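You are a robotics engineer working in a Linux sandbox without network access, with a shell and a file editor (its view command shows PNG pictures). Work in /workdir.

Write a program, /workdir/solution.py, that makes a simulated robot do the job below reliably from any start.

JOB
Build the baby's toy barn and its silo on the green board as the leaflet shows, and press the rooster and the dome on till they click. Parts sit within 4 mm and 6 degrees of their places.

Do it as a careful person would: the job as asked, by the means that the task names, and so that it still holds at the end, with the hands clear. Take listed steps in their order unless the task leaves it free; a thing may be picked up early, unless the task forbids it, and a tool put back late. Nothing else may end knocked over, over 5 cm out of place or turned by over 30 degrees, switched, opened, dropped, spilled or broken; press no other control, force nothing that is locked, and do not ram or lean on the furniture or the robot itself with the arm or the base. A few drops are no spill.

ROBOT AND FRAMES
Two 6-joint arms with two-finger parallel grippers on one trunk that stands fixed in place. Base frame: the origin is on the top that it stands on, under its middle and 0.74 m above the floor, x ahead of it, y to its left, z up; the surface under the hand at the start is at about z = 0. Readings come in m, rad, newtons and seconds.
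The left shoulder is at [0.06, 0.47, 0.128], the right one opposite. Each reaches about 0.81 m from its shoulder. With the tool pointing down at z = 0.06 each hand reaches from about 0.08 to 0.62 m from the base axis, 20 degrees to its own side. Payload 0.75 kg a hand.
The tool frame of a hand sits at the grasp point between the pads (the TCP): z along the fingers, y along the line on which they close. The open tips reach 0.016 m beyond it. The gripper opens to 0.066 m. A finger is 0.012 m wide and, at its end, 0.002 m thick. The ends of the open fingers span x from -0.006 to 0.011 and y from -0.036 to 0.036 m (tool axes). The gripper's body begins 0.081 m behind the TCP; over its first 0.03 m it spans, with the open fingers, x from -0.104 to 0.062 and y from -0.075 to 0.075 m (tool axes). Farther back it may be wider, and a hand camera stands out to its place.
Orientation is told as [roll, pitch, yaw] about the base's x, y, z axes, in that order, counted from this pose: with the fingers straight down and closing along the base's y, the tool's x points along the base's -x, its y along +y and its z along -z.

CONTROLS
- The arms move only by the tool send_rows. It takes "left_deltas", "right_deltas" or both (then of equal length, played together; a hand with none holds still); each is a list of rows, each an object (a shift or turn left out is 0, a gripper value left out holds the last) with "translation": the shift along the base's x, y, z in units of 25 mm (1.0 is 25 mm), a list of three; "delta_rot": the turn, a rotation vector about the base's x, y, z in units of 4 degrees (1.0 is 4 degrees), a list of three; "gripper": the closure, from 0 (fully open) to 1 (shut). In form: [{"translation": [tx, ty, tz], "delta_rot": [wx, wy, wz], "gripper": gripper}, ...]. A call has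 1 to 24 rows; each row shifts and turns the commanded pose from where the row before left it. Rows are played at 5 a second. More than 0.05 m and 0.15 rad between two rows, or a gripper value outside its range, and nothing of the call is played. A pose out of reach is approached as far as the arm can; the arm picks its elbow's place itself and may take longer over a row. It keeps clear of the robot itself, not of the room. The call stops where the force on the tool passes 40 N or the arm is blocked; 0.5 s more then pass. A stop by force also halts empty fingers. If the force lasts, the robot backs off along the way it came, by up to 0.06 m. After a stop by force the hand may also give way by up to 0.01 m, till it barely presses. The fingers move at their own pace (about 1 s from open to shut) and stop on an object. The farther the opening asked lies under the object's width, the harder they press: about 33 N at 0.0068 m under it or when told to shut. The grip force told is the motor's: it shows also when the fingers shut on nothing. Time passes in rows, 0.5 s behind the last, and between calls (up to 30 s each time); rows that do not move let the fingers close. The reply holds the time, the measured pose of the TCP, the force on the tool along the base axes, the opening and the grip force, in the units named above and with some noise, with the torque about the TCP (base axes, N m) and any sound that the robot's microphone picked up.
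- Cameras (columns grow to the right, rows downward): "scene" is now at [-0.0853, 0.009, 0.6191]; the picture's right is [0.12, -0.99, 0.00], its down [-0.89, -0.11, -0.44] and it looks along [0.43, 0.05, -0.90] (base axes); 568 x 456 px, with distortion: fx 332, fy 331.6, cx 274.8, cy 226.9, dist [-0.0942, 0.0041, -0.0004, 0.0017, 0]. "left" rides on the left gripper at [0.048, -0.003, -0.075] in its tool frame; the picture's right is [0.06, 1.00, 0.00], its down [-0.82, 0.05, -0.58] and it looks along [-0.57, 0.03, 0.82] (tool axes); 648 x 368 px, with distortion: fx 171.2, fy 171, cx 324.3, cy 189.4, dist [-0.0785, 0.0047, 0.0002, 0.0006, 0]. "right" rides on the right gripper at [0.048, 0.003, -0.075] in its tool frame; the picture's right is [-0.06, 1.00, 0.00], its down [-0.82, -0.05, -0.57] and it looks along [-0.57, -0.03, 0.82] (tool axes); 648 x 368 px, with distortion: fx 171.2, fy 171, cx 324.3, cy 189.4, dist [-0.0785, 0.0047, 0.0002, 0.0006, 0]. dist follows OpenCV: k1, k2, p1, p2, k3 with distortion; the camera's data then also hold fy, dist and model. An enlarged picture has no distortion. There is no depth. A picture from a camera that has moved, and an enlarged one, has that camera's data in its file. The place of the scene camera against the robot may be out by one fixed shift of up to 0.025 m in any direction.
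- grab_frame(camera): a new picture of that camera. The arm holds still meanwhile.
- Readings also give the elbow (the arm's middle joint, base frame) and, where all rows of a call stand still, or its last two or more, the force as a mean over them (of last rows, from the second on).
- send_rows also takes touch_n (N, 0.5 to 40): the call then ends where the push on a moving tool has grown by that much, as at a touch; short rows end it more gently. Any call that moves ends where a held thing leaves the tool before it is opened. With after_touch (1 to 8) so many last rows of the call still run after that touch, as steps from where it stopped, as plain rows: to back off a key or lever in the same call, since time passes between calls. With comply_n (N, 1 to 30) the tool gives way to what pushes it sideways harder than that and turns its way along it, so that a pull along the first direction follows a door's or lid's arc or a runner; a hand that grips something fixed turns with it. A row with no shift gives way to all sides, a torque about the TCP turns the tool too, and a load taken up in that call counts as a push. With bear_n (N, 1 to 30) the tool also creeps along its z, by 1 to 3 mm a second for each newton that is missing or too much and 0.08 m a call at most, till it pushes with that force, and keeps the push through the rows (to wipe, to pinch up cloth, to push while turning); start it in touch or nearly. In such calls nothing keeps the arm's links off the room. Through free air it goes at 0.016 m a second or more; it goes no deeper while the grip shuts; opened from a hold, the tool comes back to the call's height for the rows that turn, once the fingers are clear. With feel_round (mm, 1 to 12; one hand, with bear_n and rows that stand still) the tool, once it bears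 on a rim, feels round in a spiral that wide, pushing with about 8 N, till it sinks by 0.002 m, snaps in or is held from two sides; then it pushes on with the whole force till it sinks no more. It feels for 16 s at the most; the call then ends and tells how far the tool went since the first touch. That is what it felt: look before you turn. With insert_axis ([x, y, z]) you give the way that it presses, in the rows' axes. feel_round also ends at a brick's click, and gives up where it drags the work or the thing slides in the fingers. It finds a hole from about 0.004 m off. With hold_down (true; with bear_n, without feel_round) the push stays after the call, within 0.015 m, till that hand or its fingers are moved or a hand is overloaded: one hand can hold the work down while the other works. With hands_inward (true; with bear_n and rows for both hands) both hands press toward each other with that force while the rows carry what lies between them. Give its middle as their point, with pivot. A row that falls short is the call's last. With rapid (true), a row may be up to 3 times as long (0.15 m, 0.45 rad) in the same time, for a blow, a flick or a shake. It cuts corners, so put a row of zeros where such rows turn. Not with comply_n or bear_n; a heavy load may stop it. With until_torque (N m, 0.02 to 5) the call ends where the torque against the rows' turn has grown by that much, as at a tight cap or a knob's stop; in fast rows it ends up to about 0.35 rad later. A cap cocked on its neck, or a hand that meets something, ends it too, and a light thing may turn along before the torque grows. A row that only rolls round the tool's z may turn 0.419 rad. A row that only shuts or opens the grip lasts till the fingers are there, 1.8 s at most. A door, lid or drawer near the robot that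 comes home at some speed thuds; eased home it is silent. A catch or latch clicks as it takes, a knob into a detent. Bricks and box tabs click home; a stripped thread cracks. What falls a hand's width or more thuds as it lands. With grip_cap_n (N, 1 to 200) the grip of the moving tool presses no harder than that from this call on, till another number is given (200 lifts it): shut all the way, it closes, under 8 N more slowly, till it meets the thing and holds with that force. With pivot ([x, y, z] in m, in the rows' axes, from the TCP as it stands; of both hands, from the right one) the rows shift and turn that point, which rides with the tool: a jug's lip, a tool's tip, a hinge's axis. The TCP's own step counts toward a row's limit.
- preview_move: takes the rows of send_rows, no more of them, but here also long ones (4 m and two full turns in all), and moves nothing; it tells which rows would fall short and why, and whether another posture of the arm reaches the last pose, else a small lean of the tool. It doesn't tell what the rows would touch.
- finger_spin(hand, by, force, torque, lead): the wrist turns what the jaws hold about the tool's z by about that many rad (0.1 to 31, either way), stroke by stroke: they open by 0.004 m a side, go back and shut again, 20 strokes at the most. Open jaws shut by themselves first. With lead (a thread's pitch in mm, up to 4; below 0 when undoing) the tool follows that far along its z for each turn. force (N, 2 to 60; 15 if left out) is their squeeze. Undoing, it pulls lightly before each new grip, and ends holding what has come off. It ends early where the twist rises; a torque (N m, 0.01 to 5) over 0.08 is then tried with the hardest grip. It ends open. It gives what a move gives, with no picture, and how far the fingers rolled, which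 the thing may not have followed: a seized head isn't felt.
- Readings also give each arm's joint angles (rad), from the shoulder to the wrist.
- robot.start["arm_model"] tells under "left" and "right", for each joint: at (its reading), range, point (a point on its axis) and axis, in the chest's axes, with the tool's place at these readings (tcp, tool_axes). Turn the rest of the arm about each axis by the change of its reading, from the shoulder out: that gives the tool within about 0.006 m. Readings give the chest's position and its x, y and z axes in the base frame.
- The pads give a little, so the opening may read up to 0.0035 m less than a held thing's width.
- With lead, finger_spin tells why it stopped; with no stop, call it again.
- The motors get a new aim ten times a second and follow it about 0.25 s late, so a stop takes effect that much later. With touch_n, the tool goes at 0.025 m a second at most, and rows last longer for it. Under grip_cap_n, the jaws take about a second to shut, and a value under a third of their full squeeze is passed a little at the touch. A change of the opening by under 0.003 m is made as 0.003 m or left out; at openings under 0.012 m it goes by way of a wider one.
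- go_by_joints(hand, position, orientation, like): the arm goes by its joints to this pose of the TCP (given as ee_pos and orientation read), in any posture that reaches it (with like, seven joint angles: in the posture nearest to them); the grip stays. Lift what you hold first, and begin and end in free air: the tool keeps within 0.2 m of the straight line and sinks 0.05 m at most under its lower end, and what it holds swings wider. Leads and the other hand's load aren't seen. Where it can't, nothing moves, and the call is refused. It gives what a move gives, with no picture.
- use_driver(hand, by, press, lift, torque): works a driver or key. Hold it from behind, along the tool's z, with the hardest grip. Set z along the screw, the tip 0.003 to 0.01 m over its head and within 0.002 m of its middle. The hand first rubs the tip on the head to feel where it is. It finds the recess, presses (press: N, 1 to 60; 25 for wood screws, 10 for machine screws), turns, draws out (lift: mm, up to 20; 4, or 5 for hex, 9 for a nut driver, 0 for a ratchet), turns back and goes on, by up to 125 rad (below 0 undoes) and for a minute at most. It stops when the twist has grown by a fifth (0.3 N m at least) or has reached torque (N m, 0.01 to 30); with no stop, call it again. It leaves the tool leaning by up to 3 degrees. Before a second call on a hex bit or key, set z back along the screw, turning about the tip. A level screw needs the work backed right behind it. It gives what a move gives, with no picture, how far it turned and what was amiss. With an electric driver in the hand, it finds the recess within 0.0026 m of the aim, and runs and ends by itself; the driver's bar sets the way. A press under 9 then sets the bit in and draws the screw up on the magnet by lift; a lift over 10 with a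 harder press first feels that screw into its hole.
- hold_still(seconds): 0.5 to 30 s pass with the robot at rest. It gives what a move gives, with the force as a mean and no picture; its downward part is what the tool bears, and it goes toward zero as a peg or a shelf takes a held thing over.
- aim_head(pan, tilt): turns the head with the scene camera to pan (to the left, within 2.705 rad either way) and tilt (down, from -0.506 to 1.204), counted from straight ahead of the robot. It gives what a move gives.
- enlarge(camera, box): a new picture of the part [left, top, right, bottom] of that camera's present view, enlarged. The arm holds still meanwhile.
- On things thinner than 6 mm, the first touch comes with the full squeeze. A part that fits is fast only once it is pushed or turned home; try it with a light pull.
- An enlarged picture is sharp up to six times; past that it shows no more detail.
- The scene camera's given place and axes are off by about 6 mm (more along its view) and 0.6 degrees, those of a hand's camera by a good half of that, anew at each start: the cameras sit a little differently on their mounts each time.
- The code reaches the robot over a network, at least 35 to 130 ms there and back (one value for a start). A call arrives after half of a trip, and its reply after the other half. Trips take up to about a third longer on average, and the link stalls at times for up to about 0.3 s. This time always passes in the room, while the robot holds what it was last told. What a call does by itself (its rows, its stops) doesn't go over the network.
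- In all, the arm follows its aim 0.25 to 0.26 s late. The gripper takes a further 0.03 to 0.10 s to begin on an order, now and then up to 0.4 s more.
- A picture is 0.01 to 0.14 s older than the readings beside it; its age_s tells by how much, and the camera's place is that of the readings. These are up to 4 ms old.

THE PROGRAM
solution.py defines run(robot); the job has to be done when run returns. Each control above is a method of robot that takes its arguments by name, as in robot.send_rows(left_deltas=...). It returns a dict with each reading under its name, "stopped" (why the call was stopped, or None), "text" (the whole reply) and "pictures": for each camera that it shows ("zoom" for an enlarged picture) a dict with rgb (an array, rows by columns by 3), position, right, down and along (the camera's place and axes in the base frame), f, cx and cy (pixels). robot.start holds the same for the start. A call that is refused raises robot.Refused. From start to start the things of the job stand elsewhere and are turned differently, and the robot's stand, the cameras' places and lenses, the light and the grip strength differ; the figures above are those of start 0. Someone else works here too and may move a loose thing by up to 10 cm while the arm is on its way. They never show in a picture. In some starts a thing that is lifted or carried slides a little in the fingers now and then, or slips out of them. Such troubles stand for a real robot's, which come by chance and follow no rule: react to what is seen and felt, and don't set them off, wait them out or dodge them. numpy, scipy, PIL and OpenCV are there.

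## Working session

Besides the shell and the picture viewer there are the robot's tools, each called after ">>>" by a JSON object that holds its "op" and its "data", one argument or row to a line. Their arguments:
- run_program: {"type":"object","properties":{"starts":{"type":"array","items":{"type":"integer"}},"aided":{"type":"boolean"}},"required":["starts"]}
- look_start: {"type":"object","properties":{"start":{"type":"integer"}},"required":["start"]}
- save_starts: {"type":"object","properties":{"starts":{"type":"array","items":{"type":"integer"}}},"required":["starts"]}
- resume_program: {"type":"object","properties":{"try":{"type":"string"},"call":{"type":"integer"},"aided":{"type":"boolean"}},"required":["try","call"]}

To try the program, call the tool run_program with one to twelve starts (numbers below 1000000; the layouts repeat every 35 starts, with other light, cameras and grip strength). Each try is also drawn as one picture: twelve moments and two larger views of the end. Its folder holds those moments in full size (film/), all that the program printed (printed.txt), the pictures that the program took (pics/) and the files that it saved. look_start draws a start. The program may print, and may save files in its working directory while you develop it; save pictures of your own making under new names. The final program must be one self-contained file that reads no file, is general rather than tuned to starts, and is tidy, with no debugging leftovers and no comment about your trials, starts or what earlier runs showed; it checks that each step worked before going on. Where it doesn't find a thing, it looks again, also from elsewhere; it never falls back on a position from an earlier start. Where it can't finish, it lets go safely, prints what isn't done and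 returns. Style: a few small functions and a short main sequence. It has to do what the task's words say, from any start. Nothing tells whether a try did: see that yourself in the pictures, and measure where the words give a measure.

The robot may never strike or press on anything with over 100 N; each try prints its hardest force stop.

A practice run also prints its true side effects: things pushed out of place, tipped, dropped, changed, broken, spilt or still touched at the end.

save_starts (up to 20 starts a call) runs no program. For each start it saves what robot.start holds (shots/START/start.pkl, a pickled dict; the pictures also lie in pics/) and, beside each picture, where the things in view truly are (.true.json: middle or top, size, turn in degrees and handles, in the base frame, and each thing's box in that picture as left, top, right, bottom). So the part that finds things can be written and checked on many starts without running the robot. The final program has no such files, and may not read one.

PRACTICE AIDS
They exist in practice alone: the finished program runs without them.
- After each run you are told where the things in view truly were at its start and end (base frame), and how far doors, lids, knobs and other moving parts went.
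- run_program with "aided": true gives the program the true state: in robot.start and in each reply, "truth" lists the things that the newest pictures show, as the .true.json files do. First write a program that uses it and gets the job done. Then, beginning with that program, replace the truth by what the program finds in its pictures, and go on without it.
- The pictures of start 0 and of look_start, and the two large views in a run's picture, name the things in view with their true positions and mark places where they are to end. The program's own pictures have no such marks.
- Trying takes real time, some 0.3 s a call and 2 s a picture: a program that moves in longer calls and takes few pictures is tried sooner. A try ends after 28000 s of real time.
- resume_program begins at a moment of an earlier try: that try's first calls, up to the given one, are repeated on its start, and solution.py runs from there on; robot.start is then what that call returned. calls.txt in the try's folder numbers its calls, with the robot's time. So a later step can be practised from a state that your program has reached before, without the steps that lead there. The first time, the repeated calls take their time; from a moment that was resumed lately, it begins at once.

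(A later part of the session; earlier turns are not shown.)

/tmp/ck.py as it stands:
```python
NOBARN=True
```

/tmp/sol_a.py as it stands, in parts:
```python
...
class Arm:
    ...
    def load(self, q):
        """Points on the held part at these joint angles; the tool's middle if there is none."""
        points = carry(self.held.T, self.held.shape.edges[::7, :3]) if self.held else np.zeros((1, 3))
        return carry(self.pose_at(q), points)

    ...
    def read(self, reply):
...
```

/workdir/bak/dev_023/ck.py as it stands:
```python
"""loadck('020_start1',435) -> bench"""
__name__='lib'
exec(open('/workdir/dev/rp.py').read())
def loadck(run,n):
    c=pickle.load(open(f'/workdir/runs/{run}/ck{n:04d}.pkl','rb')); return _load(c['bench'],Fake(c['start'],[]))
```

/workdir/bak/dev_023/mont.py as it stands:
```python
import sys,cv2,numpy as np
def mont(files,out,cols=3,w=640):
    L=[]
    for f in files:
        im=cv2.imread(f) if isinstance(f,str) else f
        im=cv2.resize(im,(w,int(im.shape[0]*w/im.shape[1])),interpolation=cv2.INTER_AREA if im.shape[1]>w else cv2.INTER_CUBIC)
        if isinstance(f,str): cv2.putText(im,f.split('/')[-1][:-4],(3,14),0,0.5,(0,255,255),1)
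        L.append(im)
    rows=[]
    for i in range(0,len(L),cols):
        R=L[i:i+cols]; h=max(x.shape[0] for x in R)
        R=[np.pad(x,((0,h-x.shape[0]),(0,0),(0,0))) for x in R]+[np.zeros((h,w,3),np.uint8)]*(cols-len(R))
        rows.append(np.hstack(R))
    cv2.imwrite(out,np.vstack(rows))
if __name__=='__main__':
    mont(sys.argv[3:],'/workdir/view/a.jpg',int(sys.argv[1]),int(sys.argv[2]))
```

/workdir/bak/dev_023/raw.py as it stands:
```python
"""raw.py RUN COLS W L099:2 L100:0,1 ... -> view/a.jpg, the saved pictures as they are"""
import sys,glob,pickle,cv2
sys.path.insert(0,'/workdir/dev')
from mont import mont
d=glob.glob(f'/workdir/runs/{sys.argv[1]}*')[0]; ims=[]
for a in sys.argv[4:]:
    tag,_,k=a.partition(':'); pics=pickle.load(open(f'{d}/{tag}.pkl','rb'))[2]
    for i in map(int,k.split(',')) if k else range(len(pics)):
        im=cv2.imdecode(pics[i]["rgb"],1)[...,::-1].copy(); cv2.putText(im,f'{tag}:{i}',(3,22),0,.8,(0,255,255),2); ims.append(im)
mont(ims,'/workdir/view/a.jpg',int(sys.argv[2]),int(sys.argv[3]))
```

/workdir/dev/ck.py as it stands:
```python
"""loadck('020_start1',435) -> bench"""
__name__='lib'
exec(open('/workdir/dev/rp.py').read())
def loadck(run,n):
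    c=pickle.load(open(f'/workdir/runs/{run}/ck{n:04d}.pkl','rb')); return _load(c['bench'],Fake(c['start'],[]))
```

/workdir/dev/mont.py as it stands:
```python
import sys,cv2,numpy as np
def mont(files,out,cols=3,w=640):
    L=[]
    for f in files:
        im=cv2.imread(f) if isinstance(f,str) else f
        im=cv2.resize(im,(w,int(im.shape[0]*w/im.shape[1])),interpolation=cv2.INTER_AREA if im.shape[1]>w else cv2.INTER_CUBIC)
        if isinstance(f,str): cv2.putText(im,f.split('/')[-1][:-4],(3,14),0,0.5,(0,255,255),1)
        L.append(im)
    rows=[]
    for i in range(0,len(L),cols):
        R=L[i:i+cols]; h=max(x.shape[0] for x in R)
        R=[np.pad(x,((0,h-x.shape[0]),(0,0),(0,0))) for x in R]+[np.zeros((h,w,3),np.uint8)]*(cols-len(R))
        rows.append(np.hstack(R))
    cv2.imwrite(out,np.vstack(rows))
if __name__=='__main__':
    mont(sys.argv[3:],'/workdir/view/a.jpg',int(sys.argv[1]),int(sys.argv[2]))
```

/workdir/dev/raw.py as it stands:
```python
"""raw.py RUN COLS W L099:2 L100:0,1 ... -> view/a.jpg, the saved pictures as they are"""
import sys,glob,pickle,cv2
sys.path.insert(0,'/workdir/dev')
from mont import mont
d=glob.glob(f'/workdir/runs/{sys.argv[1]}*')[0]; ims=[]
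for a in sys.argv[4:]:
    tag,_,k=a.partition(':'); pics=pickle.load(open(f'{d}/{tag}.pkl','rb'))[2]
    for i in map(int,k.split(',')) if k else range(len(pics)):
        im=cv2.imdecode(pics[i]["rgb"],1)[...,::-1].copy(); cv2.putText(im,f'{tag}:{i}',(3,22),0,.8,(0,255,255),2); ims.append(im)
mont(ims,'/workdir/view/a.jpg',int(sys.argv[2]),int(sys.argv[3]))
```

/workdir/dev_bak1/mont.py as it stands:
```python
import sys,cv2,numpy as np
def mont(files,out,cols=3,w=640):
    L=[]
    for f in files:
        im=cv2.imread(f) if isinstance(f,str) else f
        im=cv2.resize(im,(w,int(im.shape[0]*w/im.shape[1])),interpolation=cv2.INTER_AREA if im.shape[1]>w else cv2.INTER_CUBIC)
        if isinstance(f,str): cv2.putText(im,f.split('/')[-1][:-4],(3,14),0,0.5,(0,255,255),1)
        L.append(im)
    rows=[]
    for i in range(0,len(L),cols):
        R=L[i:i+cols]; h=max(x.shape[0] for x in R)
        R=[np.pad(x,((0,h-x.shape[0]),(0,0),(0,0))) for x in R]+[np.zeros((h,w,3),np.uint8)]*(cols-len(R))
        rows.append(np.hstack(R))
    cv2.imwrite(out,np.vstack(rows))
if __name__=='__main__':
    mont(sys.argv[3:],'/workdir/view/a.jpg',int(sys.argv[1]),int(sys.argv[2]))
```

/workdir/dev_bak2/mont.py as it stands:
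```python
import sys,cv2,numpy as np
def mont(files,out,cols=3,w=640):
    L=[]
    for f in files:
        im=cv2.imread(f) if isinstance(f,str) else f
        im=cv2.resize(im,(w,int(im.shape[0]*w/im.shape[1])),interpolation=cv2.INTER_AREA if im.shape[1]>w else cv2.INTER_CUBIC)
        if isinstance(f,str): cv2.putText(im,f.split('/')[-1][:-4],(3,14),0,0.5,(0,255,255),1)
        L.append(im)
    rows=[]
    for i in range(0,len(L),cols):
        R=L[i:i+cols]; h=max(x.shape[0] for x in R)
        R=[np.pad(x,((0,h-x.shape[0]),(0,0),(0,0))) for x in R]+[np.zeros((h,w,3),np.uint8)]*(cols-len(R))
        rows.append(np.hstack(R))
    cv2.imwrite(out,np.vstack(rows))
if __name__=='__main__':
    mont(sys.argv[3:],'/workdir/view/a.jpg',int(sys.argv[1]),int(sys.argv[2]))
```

>>> {"op": "run_program", "data": {
  "starts": [82,83,84,85,86,87,88,89,90,91],
  "aided": true
}}

```text
start 82: the program ran to its end; ended at 1254 s after 1038 calls; force stops 0; side effects: barn roof was dropped, not set down; barn silo1 was dropped, not set down; picture: runs/029_start82/film.png
truly, at the start (base frame, m): barn board middle [0.27, -0.123, 0.065], turned -95.0 degrees; window wall middle [0.456, 0.123, 0.05], turned -98.0 degrees; end wall middle [0.407, 0.13, 0.05], turned -98.0 degrees; end wall middle [0.357, 0.137, 0.05], turned -98.0 degrees; door wall middle [0.308, 0.144, 0.05], turned -98.0 degrees; corner post middle [0.25, 0.342, 0.055], turned -112.0 degrees; corner post middle [0.302, 0.321, 0.055], turned -112.0 degrees; corner post middle [0.354, 0.3, 0.055], turned -112.0 degrees; corner post middle [0.406, 0.278, 0.055], turned -112.0 degrees; barn roof middle [0.565, -0.45, 0.049], turned 0.0 degrees; silo drum middle [0.338, -0.378, 0.024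], turned -154.0 degrees; silo drum middle [0.443, -0.046, 0.024], turned 64.0 degrees; rooster vane middle [0.404, -0.593, 0.006], turned 150.0 degrees; silo dome middle [0.228, -0.453, 0.017], turned 43.0 degrees; post holder middle [0.328, 0.31, 0.01], turned -112.0 degrees; slotted stand middle [0.382, 0.133, 0.011], turned -98.0 degrees
truly, at the end (base frame, m): barn board middle [0.27, -0.123, 0.065], turned -95.0 degrees; window wall middle [0.457, 0.123, 0.05], turned -99.0 degrees; end wall middle [0.408, 0.13, 0.05], turned -99.0 degrees; end wall middle [0.358, 0.138, 0.05], turned -99.0 degrees; door wall middle [0.309, 0.145, 0.05], turned -99.0 degrees; corner post middle [0.25, 0.342, 0.055], turned -112.0 degrees; corner post middle [0.302, 0.321, 0.055], turned -112.0 degrees; corner post middle [0.354, 0.3, 0.055], turned -112.0 degrees; corner post middle [0.406, 0.278, 0.055], turned -112.0 degrees; barn roof middle [0.241, 0.022, 0.055], turned -44.0 degrees; silo drum middle [0.262, -0.223, 0.094], turned 98.0 degrees; silo drum middle [0.262, -0.222, 0.046], turned -40.0 degrees; rooster vane middle [0.404, -0.593, 0.006], turned 150.0 degrees; silo dome middle [0.262, -0.223, 0.135], turned 10.0 degrees; post holder middle [0.328, 0.31, 0.01], turned -112.0 degrees
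Mishap: the drum is not where it was
Mishap injected: drum row 5 of 11 at [0.2566, -0.2089, 0.2193]
Mishap: the right arm was stopped: injected drop
Mishap injected: drum row 10 of 24 at [0.3355, -0.3509, 0.1658]
Mishap: the right arm was stopped: injected drop
Mishap injected: drum row 3 of 24 at [0.2129, -0.3629, 0.1271]
Mishap: the right arm was stopped: injected drop
Mishap injected: drum row 12 of 24 at [0.2498, -0.3054, 0.2589]
Mishap: the right arm was stopped: injected drop
Mishap injected: dome row 11 of 24 at [0.2802, -0.3969, 0.1522]
Mishap: the right arm was stopped: injected drop
Done silo
Mishap injected: roof row 5 of 23 at [0.4901, -0.2826, 0.2867]
Mishap: the right arm was stopped: injected drop
Mishap injected: roof row 19 of 24 at [0.2462, -0.1183, 0.3647]
Mishap: the right arm was stopped: injected drop
Mishap: not found: roof
Mishap: not found: roof
Mishap: not found: roof
Mishap: not found: roof
Mishap: not found: roof
Mishap: not found: roof
Mishap: neither arm can get at the roof
Stopped: too many mishaps
Not done:

start 83: the program ran to its end; ended at 680 s after 535 calls; force stops 0; side effects: none; picture: runs/029_start83/film.png
truly, at the start (base frame, m): barn board middle [0.249, 0.102, 0.065], turned 37.0 degrees; window wall middle [0.424, 0.378, 0.05], turned -90.0 degrees; end wall middle [0.374, 0.377, 0.05], turned -90.0 degrees; end wall middle [0.324, 0.377, 0.05], turned -90.0 degrees; door wall middle [0.274, 0.377, 0.05], turned -90.0 degrees; corner post middle [0.196, 0.548, 0.055], turned -86.0 degrees; corner post middle [0.252, 0.552, 0.055], turned -86.0 degrees; corner post middle [0.307, 0.557, 0.055], turned -86.0 degrees; corner post middle [0.363, 0.561, 0.055], turned -86.0 degrees; barn roof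 middle [0.438, -0.326, 0.049], turned -174.0 degrees; silo drum middle [0.369, -0.19, 0.024], turned 100.0 degrees; silo drum middle [0.157, -0.31, 0.024], turned -42.0 degrees; rooster vane middle [0.283, -0.349, 0.006], turned -54.0 degrees; silo dome middle [0.273, -0.145, 0.017], turned -51.0 degrees; slotted stand middle [0.349, 0.377, 0.011], turned -90.0 degrees; barn leaflet middle [0.622, 0.065, 0.133], turned -103.0 degrees
truly, at the end (base frame, m): barn board middle [0.275, 0.038, 0.065], turned 38.0 degrees; window wall middle [0.424, 0.378, 0.05], turned -90.0 degrees; end wall middle [0.374, 0.377, 0.05], turned -90.0 degrees; end wall middle [0.324, 0.377, 0.05], turned -90.0 degrees; door wall middle [0.274, 0.377, 0.05], turned -90.0 degrees; corner post middle [0.196, 0.548, 0.055], turned -86.0 degrees; corner post middle [0.252, 0.552, 0.055], turned -86.0 degrees; corner post middle [0.307, 0.557, 0.055], turned -86.0 degrees; corner post middle [0.363, 0.561, 0.055], turned -86.0 degrees; barn roof middle [0.107, -0.213, 0.049], turned 109.0 degrees; silo drum middle [0.354, 0.1, 0.046], turned -150.0 degrees; silo drum middle [0.355, 0.099, 0.094], turned 63.0 degrees; rooster vane middle [0.283, -0.349, 0.006], turned -54.0 degrees; silo dome middle [0.354, 0.1, 0.135], turned -177.0 degrees; post holder middle [0.28, 0.554, 0.01], turned -86.0 degrees; slotted stand middle [0.349, 0.377, 0.011], turned -90.0 degrees
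Mishap: the board is not where it was
Mishap injected: drum row 6 of 24 at [0.1944, -0.097, 0.1352]
Mishap: the right arm was stopped: injected drop
Mishap injected: drum row 0 of 21 at [0.3661, -0.1269, 0.119]
Mishap: the right arm was stopped: injected drop
Mishap injected: drum row 16 of 24 at [0.2432, -0.0276, 0.228]
Mishap: the right arm was stopped: injected drop
Mishap injected: drum row 8 of 24 at [0.2262, 0.0502, 0.1421]
Mishap: the right arm was stopped: injected drop
Mishap injected: dome row 6 of 24 at [0.3338, -0.0217, 0.1738]
Mishap: the right arm was stopped: injected drop
Done silo
Mishap injected: roof row 3 of 20 at [0.4101, -0.2157, 0.2666]
Mishap: the right arm was stopped: injected drop
Mishap injected: roof row 8 of 24 at [0.38, -0.1419, 0.2316]
Mishap: the right arm was stopped: injected drop
Done roof
Done: the barn and its silo stand, and the rooster and the dome have clicked.

start 84: the program ran to its end; ended at 906 s after 684 calls; force stops 0; side effects: barn silo2 was dropped, not set down; barn silo1 was dropped, not set down; picture: runs/029_start84/film.png
truly, at the start (base frame, m): barn board middle [0.354, -0.112, 0.065], turned 74.0 degrees; window wall middle [0.338, 0.144, 0.05], turned -87.0 degrees; end wall middle [0.288, 0.141, 0.05], turned -87.0 degrees; end wall middle [0.238, 0.139, 0.05], turned -87.0 degrees; door wall middle [0.188, 0.136, 0.05], turned -87.0 degrees; corner post middle [0.295, 0.306, 0.055], turned -53.0 degrees; corner post middle [0.339, 0.34, 0.055], turned -53.0 degrees; corner post middle [0.384, 0.374, 0.055], turned -53.0 degrees; corner post middle [0.428, 0.408, 0.055], turned -53.0 degrees; barn roof middle [0.414, -0.393, 0.049], turned 97.0 degrees; silo drum middle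 [0.139, -0.087, 0.024], turned 108.0 degrees; silo drum middle [0.25, -0.534, 0.024], turned 109.0 degrees; rooster vane middle [0.262, -0.45, 0.006], turned -67.0 degrees; silo dome middle [0.394, -0.537, 0.017], turned 99.0 degrees; slotted stand middle [0.263, 0.14, 0.011], turned -87.0 degrees; barn leaflet middle [0.638, -0.037, 0.133], turned -85.0 degrees
truly, at the end (base frame, m): barn board middle [0.354, -0.112, 0.065], turned 74.0 degrees; window wall middle [0.338, 0.144, 0.05], turned -87.0 degrees; end wall middle [0.288, 0.142, 0.05], turned -87.0 degrees; end wall middle [0.238, 0.139, 0.05], turned -87.0 degrees; door wall middle [0.188, 0.136, 0.05], turned -87.0 degrees; corner post middle [0.295, 0.306, 0.055], turned -53.0 degrees; corner post middle [0.339, 0.34, 0.055], turned -53.0 degrees; corner post middle [0.384, 0.374, 0.055], turned -53.0 degrees; corner post middle [0.428, 0.408, 0.055], turned -53.0 degrees; barn roof middle [0.108, -0.147, 0.049], turned 58.0 degrees; silo drum middle [0.269, -0.002, 0.032], turned -43.0 degrees; silo drum middle [0.381, -0.016, 0.046], turned -158.0 degrees; rooster vane middle [0.262, -0.45, 0.006], turned -67.0 degrees; silo dome middle [0.394, -0.537, 0.017], turned 99.0 degrees; post holder middle [0.361, 0.357, 0.01], turned -53.0 degrees
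Mishap injected: drum row 1 of 13 at [0.2394, -0.0399, 0.1781]
Mishap: the right arm was stopped: injected drop
Mishap injected: drum row 11 of 24 at [0.3967, -0.3297, 0.3]
Mishap: the right arm was stopped: injected drop
Mishap injected: drum row 11 of 24 at [0.1899, -0.0462, 0.2006]
Mishap: the right arm was stopped: injected drop
Mishap injected: drum row 5 of 24 at [0.216, -0.0686, 0.1761]
Mishap: the right arm was stopped: injected drop
Mishap: not found: drum
Mishap: not found: drum
Mishap: not found: drum
Mishap: not found: drum
Mishap: not found: drum
Mishap: the drum is not where it was
Mishap: the drum is not where it was
Stopped silo too many mishaps
Mishap injected: roof row 0 of 24 at [0.4146, -0.3593, 0.152]
Mishap: the right arm was stopped: injected drop
Mishap injected: roof row 2 of 11 at [0.3909, -0.2437, 0.2183]
Mishap: the right arm was stopped: injected drop
Done roof
Done: the barn and its silo stand, and the rooster and the dome have clicked.

start 85: the program ran to its end; ended at 994 s after 708 calls; force stops 0; side effects: none; picture: runs/029_start85/film.png
truly, at the start (base frame, m): barn board middle [0.247, 0.149, 0.065], turned 154.0 degrees; window wall middle [0.431, 0.385, 0.05], turned -89.0 degrees; end wall middle [0.381, 0.384, 0.05], turned -89.0 degrees; end wall middle [0.331, 0.383, 0.05], turned -89.0 degrees; door wall middle [0.281, 0.382, 0.05], turned -89.0 degrees; corner post middle [0.207, 0.541, 0.055], turned -98.0 degrees; corner post middle [0.263, 0.533, 0.055], turned -98.0 degrees; corner post middle [0.318, 0.525, 0.055], turned -98.0 degrees; corner post middle [0.373, 0.518, 0.055], turned -98.0 degrees; barn roof middle [0.365, -0.193, 0.049], turned -9.0 degrees; silo drum middle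 [0.146, -0.324, 0.024], turned 166.0 degrees; silo drum middle [0.502, -0.356, 0.024], turned -34.0 degrees; rooster vane middle [0.301, -0.372, 0.006], turned 92.0 degrees; silo dome middle [0.145, -0.059, 0.017], turned 169.0 degrees; slotted stand middle [0.356, 0.384, 0.011], turned -89.0 degrees; post holder middle [0.29, 0.529, 0.01], turned -98.0 degrees
truly, at the end (base frame, m): barn board middle [0.248, 0.149, 0.065], turned 154.0 degrees; window wall middle [0.431, 0.385, 0.05], turned -89.0 degrees; end wall middle [0.381, 0.384, 0.05], turned -89.0 degrees; end wall middle [0.331, 0.383, 0.05], turned -89.0 degrees; door wall middle [0.281, 0.382, 0.05], turned -89.0 degrees; corner post middle [0.207, 0.541, 0.055], turned -98.0 degrees; corner post middle [0.263, 0.533, 0.055], turned -98.0 degrees; corner post middle [0.318, 0.525, 0.055], turned -98.0 degrees; corner post middle [0.373, 0.518, 0.055], turned -98.0 degrees; barn roof middle [0.197, -0.087, 0.049], turned -11.0 degrees; silo drum middle [0.158, 0.192, 0.046], turned 37.0 degrees; silo drum middle [0.158, 0.193, 0.094], turned 8.0 degrees; rooster vane middle [0.301, -0.372, 0.006], turned 92.0 degrees; silo dome middle [0.092, -0.024, 0.017], turned -4.0 degrees; post holder middle [0.29, 0.529, 0.01], turned -98.0 degrees; slotted stand middle [0.356, 0.384, 0.011], turned -89.0 degrees
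Mishap: the drum is not where it was
Mishap injected: drum row 4 of 24 at [0.5074, -0.2264, 0.1489]
Mishap: the right arm was stopped: injected drop
Mishap injected: drum row 18 of 24 at [0.1313, 0.0747, 0.3589]
Mishap: the right arm was stopped: injected drop
Mishap injected: drum row 4 of 24 at [0.554, -0.1407, 0.2526]
Mishap: the right arm was stopped: injected drop
Mishap injected: drum row 5 of 22 at [0.4226, -0.0142, 0.1695]
Mishap: the right arm was stopped: injected drop
Mishap injected: dome row 3 of 24 at [0.1615, -0.0053, 0.1361]
Mishap: the left arm was stopped: injected drop
Mishap: neither arm can get at the dome
Mishap: neither arm can get at the dome
Mishap: neither arm can get at the dome
Mishap: neither arm can get at the dome
Mishap: neither arm can get at the dome
Mishap: neither arm can get at the dome
Mishap: neither arm can get at the dome
Mishap: neither arm can get at the dome
Stopped silo too many mishaps
Mishap injected: roof row 2 of 13 at [0.3566, -0.0225, 0.1771]
Mishap: the right arm was stopped: injected drop
Mishap injected: roof row 4 of 12 at [0.3209, 0.0637, 0.2105]
Mishap: the right arm was stopped: injected drop
Done roof
Done: the barn and its silo stand, and the rooster and the dome have clicked.

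start 86: the program ran to its end; ended at 665 s after 542 calls; force stops 0; side effects: barn silo2 on the floor; picture: runs/029_start86/film.png
truly, at the start (base frame, m): barn board middle [0.249, -0.08, 0.065], turned 27.0 degrees; window wall middle [0.442, 0.162, 0.05], turned -86.0 degrees; end wall middle [0.392, 0.158, 0.05], turned -86.0 degrees; end wall middle [0.342, 0.155, 0.05], turned -86.0 degrees; door wall middle [0.293, 0.152, 0.05], turned -86.0 degrees; corner post middle [0.248, 0.366, 0.055], turned -99.0 degrees; corner post middle [0.303, 0.358, 0.055], turned -99.0 degrees; corner post middle [0.358, 0.349, 0.055], turned -99.0 degrees; corner post middle [0.414, 0.34, 0.055], turned -99.0 degrees; barn roof middle [0.343, -0.357, 0.049], turned 83.0 degrees; silo drum middle [0.055, -0.312, 0.024], turned -27.0 degrees; silo drum middle [0.204, -0.414, 0.024], turned -23.0 degrees; rooster vane middle [0.219, -0.291, 0.006], turned 103.0 degrees; silo dome middle [0.298, -0.54, 0.017], turned -174.0 degrees; slotted stand middle [0.367, 0.157, 0.011], turned -86.0 degrees; post holder middle [0.331, 0.353, 0.01], turned -99.0 degrees
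truly, at the end (base frame, m): barn board middle [0.249, -0.08, 0.065], turned 27.0 degrees; window wall middle [0.442, 0.162, 0.05], turned -86.0 degrees; end wall middle [0.392, 0.158, 0.05], turned -86.0 degrees; end wall middle [0.342, 0.155, 0.05], turned -86.0 degrees; door wall middle [0.293, 0.152, 0.05], turned -86.0 degrees; corner post middle [0.248, 0.366, 0.055], turned -99.0 degrees; corner post middle [0.303, 0.358, 0.055], turned -99.0 degrees; corner post middle [0.358, 0.349, 0.055], turned -99.0 degrees; corner post middle [0.414, 0.34, 0.055], turned -99.0 degrees; barn roof middle [0.136, 0.134, 0.049], turned 33.0 degrees; silo drum middle [0.263, -0.148, 0.047], turned -75.0 degrees; rooster vane middle [0.219, -0.291, 0.006], turned 103.0 degrees; silo dome middle [0.298, -0.54, 0.017], turned -174.0 degrees; post holder middle [0.331, 0.353, 0.01], turned -99.0 degrees
Mishap: the drum is not where it was
Mishap injected: drum row 6 of 16 at [0.2815, -0.0884, 0.2546]
Mishap: the right arm was stopped: injected drop
Mishap injected: drum row 10 of 24 at [0.3287, -0.216, 0.2419]
Mishap: the right arm was stopped: injected drop
Mishap: not found: drum
Mishap: not found: drum
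Mishap: not found: drum
Mishap: not found: drum
Mishap: not found: drum
Mishap: not found: drum
Stopped silo too many mishaps
Mishap injected: roof row 3 of 14 at [0.2924, -0.1963, 0.2405]
Mishap: the right arm was stopped: injected drop
Mishap injected: roof row 7 of 24 at [0.3335, -0.284, 0.2008]
Mishap: the right arm was stopped: injected drop
Done roof
Done: the barn and its silo stand, and the rooster and the dome have clicked.

start 87: the program ran to its end; ended at 771 s after 559 calls; force stops 0; side effects: barn silo1 was dropped, not set down; barn roof was dropped, not set down; picture: runs/029_start87/film.png
truly, at the start (base frame, m): barn board middle [0.224, 0.109, 0.065], turned -9.0 degrees; window wall middle [0.404, 0.313, 0.05], turned -95.0 degrees; end wall middle [0.354, 0.317, 0.05], turned -95.0 degrees; end wall middle [0.304, 0.321, 0.05], turned -95.0 degrees; door wall middle [0.254, 0.325, 0.05], turned -95.0 degrees; corner post middle [0.275, 0.475, 0.055], turned -74.0 degrees; corner post middle [0.328, 0.491, 0.055], turned -74.0 degrees; corner post middle [0.382, 0.506, 0.055], turned -74.0 degrees; corner post middle [0.436, 0.522, 0.055], turned -74.0 degrees; barn roof middle [0.446, -0.336, 0.049], turned 140.0 degrees; silo drum middle [0.38, -0.081, 0.024], turned 94.0 degrees; silo drum middle [0.138, -0.181, 0.024], turned -116.0 degrees; rooster vane middle [0.268, -0.331, 0.006], turned 102.0 degrees; silo dome middle [0.128, -0.31, 0.017], turned -69.0 degrees; slotted stand middle [0.329, 0.319, 0.011], turned -95.0 degrees; barn leaflet middle [0.646, 0.181, 0.133], turned -86.0 degrees
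truly, at the end (base frame, m): barn board middle [0.224, 0.109, 0.065], turned -9.0 degrees; window wall middle [0.403, 0.314, 0.05], turned -95.0 degrees; end wall middle [0.354, 0.317, 0.05], turned -94.0 degrees; end wall middle [0.304, 0.321, 0.05], turned -94.0 degrees; door wall middle [0.254, 0.325, 0.05], turned -94.0 degrees; corner post middle [0.275, 0.475, 0.055], turned -74.0 degrees; corner post middle [0.328, 0.491, 0.055], turned -74.0 degrees; corner post middle [0.382, 0.506, 0.055], turned -74.0 degrees; corner post middle [0.436, 0.522, 0.055], turned -74.0 degrees; barn roof middle [0.186, -0.121, 0.049], turned 80.0 degrees; silo drum middle [0.324, 0.093, 0.094], turned -154.0 degrees; silo drum middle [0.323, 0.093, 0.046], turned 156.0 degrees; rooster vane middle [0.268, -0.331, 0.006], turned 102.0 degrees; silo dome middle [0.323, 0.093, 0.135], turned 126.0 degrees; post holder middle [0.355, 0.498, 0.01], turned -74.0 degrees; slotted stand middle [0.329, 0.319, 0.011], turned -94.0 degrees
Mishap injected: drum row 15 of 20 at [0.3198, 0.092, 0.1982]
Mishap: the left arm was stopped: injected drop
Mishap injected: drum row 3 of 24 at [0.4002, 0.0568, 0.2893]
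Mishap: the left arm was stopped: injected drop
Mishap injected: drum row 15 of 24 at [0.354, 0.0516, 0.2553]
Mishap: the left arm was stopped: injected drop
Mishap injected: drum row 15 of 24 at [0.3477, 0.1214, 0.2615]
Mishap: the left arm was stopped: injected drop
Mishap injected: dome row 10 of 19 at [0.3203, 0.0454, 0.2528]
Mishap: the right arm was stopped: injected drop
Done silo
Mishap injected: roof row 0 of 22 at [0.4458, -0.2456, 0.1927]
Mishap: the right arm was stopped: injected drop
Mishap injected: roof row 11 of 23 at [0.2892, 0.0021, 0.3198]
Mishap: the right arm was stopped: injected drop
Done roof
Done: the barn and its silo stand, and the rooster and the dome have clicked.

start 88: the program ran to its end; ended at 1131 s after 976 calls; force stops 0; side effects: none; picture: runs/029_start88/film.png
truly, at the start (base frame, m): barn board middle [0.252, 0.004, 0.065], turned 99.0 degrees; window wall middle [0.424, 0.255, 0.05], turned -101.0 degrees; end wall middle [0.375, 0.264, 0.05], turned -101.0 degrees; end wall middle [0.326, 0.274, 0.05], turned -101.0 degrees; door wall middle [0.277, 0.283, 0.05], turned -101.0 degrees; corner post middle [0.333, 0.447, 0.055], turned -94.0 degrees; corner post middle [0.389, 0.443, 0.055], turned -94.0 degrees; corner post middle [0.445, 0.439, 0.055], turned -94.0 degrees; corner post middle [0.501, 0.436, 0.055], turned -94.0 degrees; barn roof middle [0.372, -0.282, 0.049], turned -91.0 degrees; silo drum middle [0.523, -0.408, 0.024], turned 87.0 degrees; silo drum middle [0.461, -0.085, 0.024], turned 73.0 degrees; rooster vane middle [0.223, -0.387, 0.006], turned -125.0 degrees; silo dome middle [0.406, -0.511, 0.017], turned -76.0 degrees; slotted stand middle [0.35, 0.269, 0.011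], turned -101.0 degrees; barn leaflet middle [0.64, 0.102, 0.133], turned -89.0 degrees
truly, at the end (base frame, m): barn board middle [0.252, 0.004, 0.065], turned 99.0 degrees; window wall middle [0.424, 0.255, 0.05], turned -101.0 degrees; end wall middle [0.375, 0.264, 0.05], turned -101.0 degrees; end wall middle [0.326, 0.274, 0.05], turned -101.0 degrees; door wall middle [0.277, 0.283, 0.05], turned -101.0 degrees; corner post middle [0.333, 0.447, 0.055], turned -94.0 degrees; corner post middle [0.389, 0.443, 0.055], turned -94.0 degrees; corner post middle [0.445, 0.439, 0.055], turned -94.0 degrees; corner post middle [0.501, 0.436, 0.055], turned -94.0 degrees; barn roof middle [0.358, -0.081, 0.064], turned 84.0 degrees; silo drum middle [0.237, 0.103, 0.046], turned -27.0 degrees; silo drum middle [0.237, 0.103, 0.094], turned -106.0 degrees; rooster vane middle [0.223, -0.387, 0.006], turned -125.0 degrees; silo dome middle [0.237, 0.103, 0.135], turned -133.0 degrees; post holder middle [0.417, 0.441, 0.01], turned -94.0 degrees; slotted stand middle [0.35, 0.269, 0.011], turned -101.0 degrees
Mishap injected: drum row 7 of 14 at [0.2342, 0.0831, 0.2607]
Mishap: the right arm was stopped: injected drop
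Mishap injected: drum row 2 of 21 at [0.5184, -0.2426, 0.1447]
Mishap: the right arm was stopped: injected drop
Mishap injected: drum row 0 of 24 at [0.3533, 0.1157, 0.2124]
Mishap: the right arm was stopped: injected drop
Mishap injected: drum row 1 of 24 at [0.4535, -0.0088, 0.1256]
Mishap: the right arm was stopped: injected drop
Mishap injected: dome row 5 of 23 at [0.4732, -0.2453, 0.1266]
Mishap: the right arm was stopped: injected drop
Done silo
Mishap injected: roof row 12 of 24 at [0.3124, -0.1189, 0.2275]
Mishap: the right arm was stopped: injected drop
Mishap injected: roof row 17 of 24 at [0.3184, -0.0881, 0.2242]
Mishap: the right arm was stopped: injected drop
Mishap: not found: roof
Mishap: not found: roof
Mishap: not found: roof
Mishap: not found: roof
Mishap: neither arm can get at the roof
Mishap: not found: roof
Mishap: neither arm can get at the roof
Stopped: too many mishaps
Not done:

start 89: the program ran to its end; ended at 831 s after 574 calls; force stops 0; side effects: barn silo1 was dropped, not set down; barn silo2 was dropped, not set down; picture: runs/029_start89/film.png
truly, at the start (base frame, m): barn board middle [0.24, 0.164, 0.065], turned -165.0 degrees; window wall middle [0.454, 0.381, 0.05], turned -89.0 degrees; end wall middle [0.404, 0.38, 0.05], turned -89.0 degrees; end wall middle [0.354, 0.379, 0.05], turned -89.0 degrees; door wall middle [0.304, 0.377, 0.05], turned -89.0 degrees; corner post middle [0.299, 0.532, 0.055], turned -80.0 degrees; corner post middle [0.354, 0.542, 0.055], turned -80.0 degrees; corner post middle [0.409, 0.552, 0.055], turned -80.0 degrees; corner post middle [0.464, 0.562, 0.055], turned -80.0 degrees; barn roof middle [0.413, -0.111, 0.049], turned -13.0 degrees; silo drum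 middle [0.23, -0.109, 0.024], turned -6.0 degrees; silo drum middle [0.392, -0.422, 0.024], turned 49.0 degrees; rooster vane middle [0.081, -0.273, 0.006], turned -8.0 degrees; silo dome middle [0.564, -0.133, 0.017], turned -175.0 degrees; slotted stand middle [0.379, 0.379, 0.011], turned -89.0 degrees; post holder middle [0.382, 0.547, 0.01], turned -80.0 degrees
truly, at the end (base frame, m): barn board middle [0.24, 0.164, 0.065], turned -165.0 degrees; window wall middle [0.454, 0.381, 0.05], turned -89.0 degrees; end wall middle [0.404, 0.38, 0.05], turned -89.0 degrees; end wall middle [0.354, 0.379, 0.05], turned -89.0 degrees; door wall middle [0.304, 0.377, 0.05], turned -89.0 degrees; corner post middle [0.299, 0.532, 0.055], turned -80.0 degrees; corner post middle [0.354, 0.542, 0.055], turned -80.0 degrees; corner post middle [0.409, 0.552, 0.055], turned -80.0 degrees; corner post middle [0.464, 0.562, 0.055], turned -80.0 degrees; barn roof middle [0.258, -0.064, 0.049], turned -10.0 degrees; silo drum middle [0.143, 0.137, 0.046], turned -11.0 degrees; silo drum middle [0.143, 0.138, 0.094], turned -122.0 degrees; rooster vane middle [0.081, -0.273, 0.006], turned -8.0 degrees; silo dome middle [0.143, 0.138, 0.135], turned -157.0 degrees; post holder middle [0.382, 0.547, 0.01], turned -80.0 degrees; slotted stand middle [0.379, 0.379, 0.011], turned -89.0 degrees
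Mishap injected: drum row 7 of 16 at [0.1433, 0.1402, 0.2788]
Mishap: the left arm was stopped: injected drop
Mishap injected: drum row 3 of 14 at [0.1907, 0.0149, 0.1857]
Mishap: the left arm was stopped: injected drop
Mishap injected: drum row 10 of 24 at [0.3531, -0.0338, 0.2192]
Mishap: the right arm was stopped: injected drop
Mishap injected: drum row 19 of 24 at [0.1652, 0.0982, 0.3107]
Mishap: the right arm was stopped: injected drop
Mishap injected: dome row 7 of 24 at [0.3804, 0.0455, 0.2137]
Mishap: the right arm was stopped: injected drop
Mishap: the right arm was stopped: stopped in row 6 (right hand): the held thing left the tool; the commanded pose is now the measured one
Done silo
Mishap injected: roof row 1 of 13 at [0.3964, 0.0044, 0.2391]
Mishap: the left arm was stopped: injected drop
Mishap injected: roof row 4 of 13 at [0.3508, 0.0893, 0.2698]
Mishap: the left arm was stopped: injected drop
Done roof
Done: the barn and its silo stand, and the rooster and the dome have clicked.

start 90: the program ran to its end; ended at 1520 s after 1605 calls; force stops 0; side effects: barn roof was dropped, not set down; barn silo1 was dropped, not set down; picture: runs/029_start90/film.png
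truly, at the start (base frame, m): barn board middle [0.223, 0.0, 0.065], turned -13.0 degrees; window wall middle [0.401, 0.254, 0.05], turned -91.0 degrees; end wall middle [0.351, 0.254, 0.05], turned -91.0 degrees; end wall middle [0.301, 0.255, 0.05], turned -91.0 degrees; door wall middle [0.251, 0.255, 0.05], turned -91.0 degrees; corner post middle [0.264, 0.445, 0.055], turned -95.0 degrees; corner post middle [0.32, 0.44, 0.055], turned -95.0 degrees; corner post middle [0.375, 0.435, 0.055], turned -95.0 degrees; corner post middle [0.431, 0.43, 0.055], turned -95.0 degrees; barn roof middle [0.386, -0.236, 0.049], turned -93.0 degrees; silo drum middle [0.232, -0.213, 0.024], turned 106.0 degrees; silo drum middle [0.172, -0.324, 0.024], turned -135.0 degrees; rooster vane middle [0.313, -0.517, 0.006], turned 118.0 degrees; silo dome middle [0.3, -0.374, 0.017], turned 179.0 degrees; slotted stand middle [0.326, 0.254, 0.011], turned -91.0 degrees; barn leaflet middle [0.602, -0.021, 0.133], turned -86.0 degrees
truly, at the end (base frame, m): barn board middle [0.223, 0.0, 0.065], turned -13.0 degrees; window wall middle [0.401, 0.254, 0.05], turned -91.0 degrees; end wall middle [0.351, 0.254, 0.05], turned -91.0 degrees; end wall middle [0.301, 0.255, 0.05], turned -91.0 degrees; door wall middle [0.251, 0.255, 0.05], turned -91.0 degrees; corner post middle [0.264, 0.445, 0.055], turned -95.0 degrees; corner post middle [0.32, 0.44, 0.055], turned -95.0 degrees; corner post middle [0.375, 0.435, 0.055], turned -95.0 degrees; corner post middle [0.431, 0.43, 0.055], turned -95.0 degrees; barn roof middle [0.467, -0.289, 0.034], turned -72.0 degrees; silo drum middle [0.321, -0.022, 0.046], turned 80.0 degrees; silo drum middle [0.321, -0.022, 0.094],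 turned -111.0 degrees; rooster vane middle [0.313, -0.517, 0.006], turned 118.0 degrees; silo dome middle [0.052, -0.598, 0.017], turned 19.0 degrees; post holder middle [0.347, 0.438, 0.01], turned -95.0 degrees; slotted stand middle [0.326, 0.254, 0.011], turned -91.0 degrees
Mishap injected: drum row 8 of 14 at [0.3222, -0.0337, 0.2196]
Mishap: the right arm was stopped: injected drop
Mishap injected: drum row 0 of 6 at [0.3252, -0.0308, 0.2059]
Mishap: the right arm was stopped: injected drop
Mishap: the right arm was stopped: stopped in row 8 (right hand): the held thing left the tool; the commanded pose is now the measured one
Mishap injected: drum row 6 of 23 at [0.2533, -0.1778, 0.173]
Mishap: the right arm was stopped: injected drop
Mishap injected: drum row 9 of 21 at [0.2435, -0.0738, 0.2598]
Mishap: the right arm was stopped: injected drop
Mishap injected: dome row 7 of 24 at [0.3542, -0.3006, 0.1558]
Mishap: the right arm was stopped: injected drop
Mishap: not found: dome
Mishap: not found: dome
Mishap: not found: dome
Mishap: not found: dome
Mishap: not found: dome
Mishap: not found: dome
Mishap: not found: dome
Mishap: not found: dome
Stopped silo too many mishaps
Mishap injected: roof row 11 of 20 at [0.2125, -0.0325, 0.3115]
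Mishap: the right arm was stopped: injected drop
Mishap: neither arm can get at the roof
Mishap: not found: roof
Mishap: not found: roof
Mishap: not found: roof
Mishap: not found: roof
Mishap: not found: roof
Mishap: not found: roof
Mishap: not found: roof
Stopped: too many mishaps
Not done: dome

start 91: the program ran to its end; ended at 1260 s after 1188 calls; force stops 0; side effects: barn dome on the floor; barn silo1 was dropped, not set down; barn roof was dropped, not set down; picture: runs/029_start91/film.png
truly, at the start (base frame, m): barn board middle [0.231, 0.023, 0.065], turned -78.0 degrees; window wall middle [0.423, 0.271, 0.05], turned -91.0 degrees; end wall middle [0.373, 0.271, 0.05], turned -91.0 degrees; end wall middle [0.323, 0.272, 0.05], turned -91.0 degrees; door wall middle [0.273, 0.272, 0.05], turned -91.0 degrees; corner post middle [0.26, 0.42, 0.055], turned -90.0 degrees; corner post middle [0.316, 0.42, 0.055], turned -90.0 degrees; corner post middle [0.372, 0.42, 0.055], turned -90.0 degrees; corner post middle [0.428, 0.419, 0.055], turned -90.0 degrees; barn roof middle [0.367, -0.299, 0.049], turned -77.0 degrees; silo drum middle [0.43, -0.046, 0.024], turned 61.0 degrees; silo drum middle [0.215, -0.219, 0.024], turned 150.0 degrees; rooster vane middle [0.198, -0.455, 0.006], turned -180.0 degrees; silo dome middle [0.416, -0.496, 0.017], turned 9.0 degrees; slotted stand middle [0.348, 0.272, 0.011], turned -91.0 degrees; barn leaflet middle [0.614, -0.019, 0.133], turned -97.0 degrees
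truly, at the end (base frame, m): barn board middle [0.244, 0.029, 0.065], turned -73.0 degrees; window wall middle [0.423, 0.271, 0.05], turned -91.0 degrees; end wall middle [0.373, 0.271, 0.05], turned -91.0 degrees; end wall middle [0.323, 0.272, 0.05], turned -91.0 degrees; door wall middle [0.273, 0.272, 0.05], turned -91.0 degrees; corner post middle [0.26, 0.42, 0.055], turned -90.0 degrees; corner post middle [0.316, 0.42, 0.055], turned -90.0 degrees; corner post middle [0.372, 0.42, 0.055], turned -90.0 degrees; corner post middle [0.428, 0.419, 0.055], turned -90.0 degrees; barn roof middle [0.085, -0.173, 0.049], turned -77.0 degrees; silo drum middle [0.272, -0.066, 0.094], turned 16.0 degrees; silo drum middle [0.272, -0.066, 0.046], turned 43.0 degrees; rooster vane middle [0.198, -0.455, 0.006], turned -180.0 degrees; silo dome middle [0.339, 0.142, -0.715], turned -108.0 degrees; post holder middle [0.344, 0.42, 0.01], turned -90.0 degrees; slotted stand middle [0.348, 0.272, 0.011], turned -91.0 degrees
Mishap injected: drum row 4 of 19 at [0.3095, -0.0423, 0.2995]
Mishap: the left arm was stopped: injected drop
Mishap injected: drum row 9 of 24 at [0.2102, -0.1503, 0.185]
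Mishap: the right arm was stopped: injected drop
Mishap injected: drum row 8 of 23 at [0.2693, -0.1295, 0.2536]
Mishap: the right arm was stopped: injected drop
Mishap injected: drum row 19 of 24 at [0.2439, -0.0809, 0.2665]
Mishap: the right arm was stopped: injected drop
Mishap: the dome was not gripped well
Mishap injected: dome row 12 of 24 at [0.4037, -0.2269, 0.1952]
Mishap: the right arm was stopped: injected drop
Mishap: not found: dome
Mishap: not found: dome
Mishap: not found: dome
Mishap: not found: dome
Mishap: not found: dome
Mishap: not found: dome
Mishap: not found: dome
Stopped silo too many mishaps
Mishap injected: roof row 0 of 20 at [0.3723, -0.2586, 0.216]
Mishap: the right arm was stopped: injected drop
Mishap injected: roof row 19 of 24 at [0.2601, -0.0792, 0.3753]
Mishap: the right arm was stopped: injected drop
Done roof
Done: the barn and its silo stand, and the rooster and the dome have clicked.
```

```bash
cd /workdir; ls runs/029_start82/film | tail -3; python3 - <<'E'
import sys,glob,cv2
sys.path.insert(0,'dev')
from mont import mont
import pickle
ims=[]
for r in (82,88,90,85,84):
    d=f'runs/029_start{r}'; L=open(d+'/log.txt').read().split('\n')
    name={82:'roof',88:'roof',90:'roof',85:'dome',84:'drum'}[r]
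    k=max(i for i,l in enumerate(L) if l.startswith('Mishap injected: '+name))
    S=[l for l in L[k:] if l.startswith('S') and f' {name} ' in l and l[1].isdigit()][:3]
    print(r,*S,sep='\n')
    pics=pickle.load(open(f'{d}/{S[0][:4]}.pkl','rb'))[2]
    im=cv2.imdecode(pics[0]['rgb'],1)[...,::-1].copy(); im=im[120:420,100:500].copy(); cv2.putText(im,str(r),(3,22),0,.8,(0,255,255),2); ims.append(im)
mont(ims,'view/a.jpg',3,500)
E
grep -B6 -A4 "not gripped well" runs/029_start91/log.txt | cut -c1-220
```

```text
09_935s.png
10_1092s.png
11_1254s.png
82
S095 c491 roof False [  71.7 -493.1   -0.6] yaw 71.8 up 1.00 pics 5 None
S096 c498 roof False [ 808.1 -383.2   -0. ] yaw 159.5 up 1.00 pics 5 None
S097 c505 roof False [ 62.4 538.8  -0. ] yaw 100.0 up 1.00 pics 5 None
88
S092 c481 roof False [  28.1 -516.2   -7.9] yaw 141.8 up 1.00 pics 5 None
S093 c486 roof False [ -28.  -481.7    2. ] yaw 9.6 up 1.00 pics 3 None
S094 c491 roof False [ 133.9 -399.3   -0. ] yaw 100.0 up 1.00 pics 3 None
90
S167 c1006 roof False [ 506.9 -309.    -4.3] yaw 105.5 up 1.00 pics 5 None
S168 c1013 roof False [  -8.4 -455.8   -0. ] yaw 140.0 up 1.00 pics 5 None
S169 c1020 roof False [-32.5 479.9  -6.1] yaw 2.4 up 1.00 pics 5 None
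85
S086 c425 dome True [ 82.2 -24.3  35.8] yaw -1.4 up -1.00 pics 1 None
S087 c438 dome True [ 82.1 -24.3  36.3] yaw -1.0 up -1.00 pics 1 None
S096 c478 dome True [ 82.1 -24.3  36.5] yaw -1.5 up -1.00 pics 1 None
84
S051 c245 drum False [261.9   3.2  19.8] yaw 79.9 up 0.00 pics 3 None
S052 c250 drum False [253.2  -4.   23.4] yaw 83.7 up 0.01 pics 3 None
S053 c255 drum False [297.2   4.3  -0.1] yaw -1.8 up 1.00 pics 3 None
PLACED drum [ 0.6 -0.2 -0.2 -0.   0.3  0.1]
==== STEP 13 dome call 527 t658
LEG dome right cost 2.3 spot False axis [ 0.  0. -1.] [-1.2  2.2 20. ]
L090 c532 t672 r hand[-0.5 -0.7 0.3 0.1 0.2 -0.1] dome[0.7 -0.8 -0.9 -0.2 -0. -0.3]1.00/74,1.00/72
L091 c535 t674 r hand[-0.1 0.2 -0.1 -0.1 0.  0. ] dome[0. -0.1 -0.1 -0.  0.  0. ]1.00/75,1.00/73
     settle 8 y-12.5 z-13.9 z-17.1 z-19.6 z-21.3 z-22.7 z-23.8 z-24.4 z-23.8
Mishap: the dome was not gripped well
==== RECOVER call 545 t687
==== STEP 13 dome call 559 t702
LEG dome right cost 2.4 spot False axis [ 0.  0. -1.] [-1.2  2.2 20. ]
L092 c562 t708 r hand[-0.2 0.2 -0.5 -0.  0.1 0.1] dome[0. -0. -0.2 -0.1 -0. -0.2]1.00/76,1.00/72
```

View /workdir/view/a.jpg

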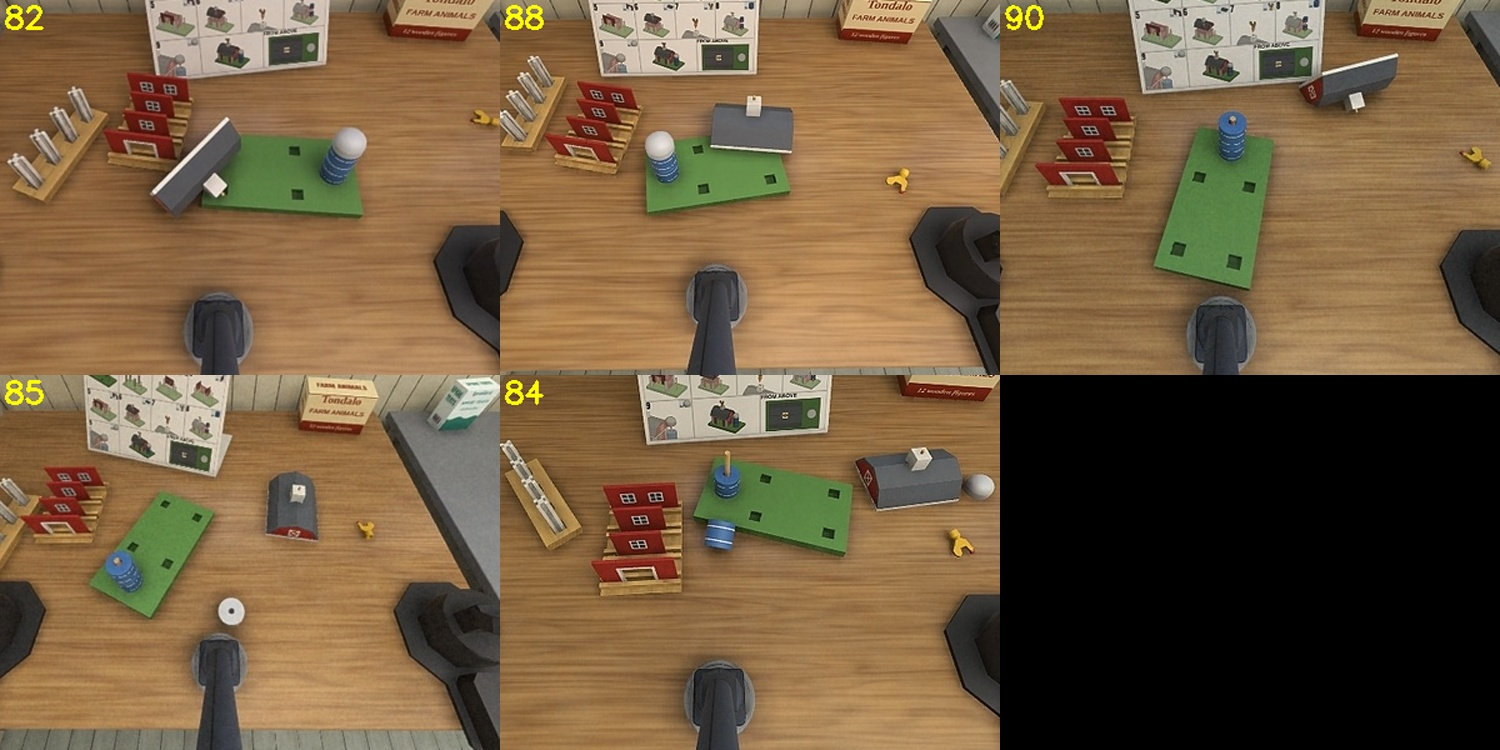

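```bash
cd /workdir; grep -A8 "STEP 13 dome call 559" runs/029_start91/log.txt | cut -c1-200; sed -n 536,547p runs/029_start91/calls.txt; python3 - <<'E'
exec(open('/workdir/dev/ck.py').read())
for tag in ('L090','L091','L092','L093'):
    b,p=load('029_start91',tag); a=b.arms[1]; print(tag,a.joints,a.hand.place*1000,a.hand.T[:3,1],a.bias*1000,a.width,a.force)
b=loadck('029_start91',545); a=b.arms[1]; print(a.joints,a.hand.place*1000,a.hand.T[:3,2],a.bias*1000,a.width,a.force,a.aim)
print([(t.name,(t.place*1000).round()) for t in b.things if t.name in('dome','roof','rooster')])
E
python3 dev/raw.py 029_start91 2 600 L091 L093; grep -h "settle" runs/02[689]*/log.txt | awk '{v=$NF; sub(/^[a-z]/,"",v); if (v+0>4 || v+0<-4) print}' | cut -c1-150 | head -30
```

```text
==== STEP 13 dome call 559 t702
LEG dome right cost 2.4 spot False axis [ 0.  0. -1.] [-1.2  2.2 20. ]
L092 c562 t708 r hand[-0.2 0.2 -0.5 -0.  0.1 0.1] dome[0. -0. -0.2 -0.1 -0. -0.2]1.00/76,1.00/72
L093 c565 t710 r hand[0.2 0.1 0.5 -0.1 -0.1 -0.1] dome[0. -0. -0. 0. 0. -0.]1.00/70,1.00/74
     settle 0 z-1.1
L094 c570 t716 r hand[-0.3 -0.1 0.4 0.1 -0.1 -0. ] dome[0.  0.  0.3 -0.  0.1 0. ]1.00/43,0.91/75
  SOUND c571 heard: thud
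  SOUND c572 heard: thud
Mishap injected: dome row 12 of 24 at [0.4037, -0.2269, 0.1952]
536 676.7 s send_rows
537 677.8 s send_rows
538 678.8 s send_rows
539 679.9 s send_rows
540 680.9 s send_rows
541 682.0 s send_rows
542 683.0 s send_rows
543 684.0 s send_rows
544 685.1 s send_rows
545 687.1 s send_rows
546 688.7 s hold_still
547 690.3 s send_rows
L090 [-0.03  0.14  1.88 -0.    1.15 -2.19] [ 429.98 -476.61   87.33] [-0.86 -0.51  0.05] [ 9.12  7.15  0.35  9.29  9.66 -2.91] 0.0656 [-2.2  0.2  0.4]
L091 [-0.04  0.17  1.92 -0.01  1.05 -2.19] [ 432.09 -484.3    65.07] [-0.87 -0.5   0.03] [ 0.38 -1.    6.25  1.38  0.76 -2.01] 0.0656 [3.3 0.8 2.1]
L092 [-0.05  0.06  2.02 -0.03  1.   -2.18] [ 413.93 -489.88   78.63] [-0.87 -0.49 -0.01] [  0.87 -11.67  12.93  -1.11  -3.03   2.64] 0.0656 [-1.   0.1  1.5]
L093 [-0.05  0.12  2.05 -0.02  0.92 -2.18] [ 416.07 -489.27   50.03] [-0.87 -0.49 -0.  ] [ 0.34 -2.72  3.05 -0.22  0.22  3.06] 0.0656 [ 0.4 -0.7  1.8]
[-0.05  0.6   1.43 -0.03  1.72 -2.19] [ 436.15 -492.23   51.24] [-0.61  0.02 -0.79] [ -8.03 -30.7   34.37  -1.7  -29.47  -0.14] 0.0 [-3.1 -0.5 -0.2] [-0.06  0.53  1.55 -0.03  1.61 -2.19]
[('roof', array([ 369., -298.,    3.])), ('rooster', array([ 200., -482.,    8.])), ('dome', array([ 419., -494.,    2.]))]
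     settle 8 z5.2 z4.5 z4.5 z4.5 z4.4 z4.4 z4.4 z4.4 z4.4
     settle 8 z-8.4 z-8.3 z-8.4 z-8.5 z-8.6 z-8.6 z-8.8 z-8.8 z-8.9
     settle 16 y-16.3 y-20.5 y-21.2 y-19.8 y-19.3 y-18.1 y-14.9 y-11.4 y-9.0 y-8.6 b-9.0 b-9.4 b-9.9 b-10.1 b-10.2 b-10.6 b-10.5
     settle 8 y-12.5 z-13.9 z-17.1 z-19.6 z-21.3 z-22.7 z-23.8 z-24.4 z-23.8
```

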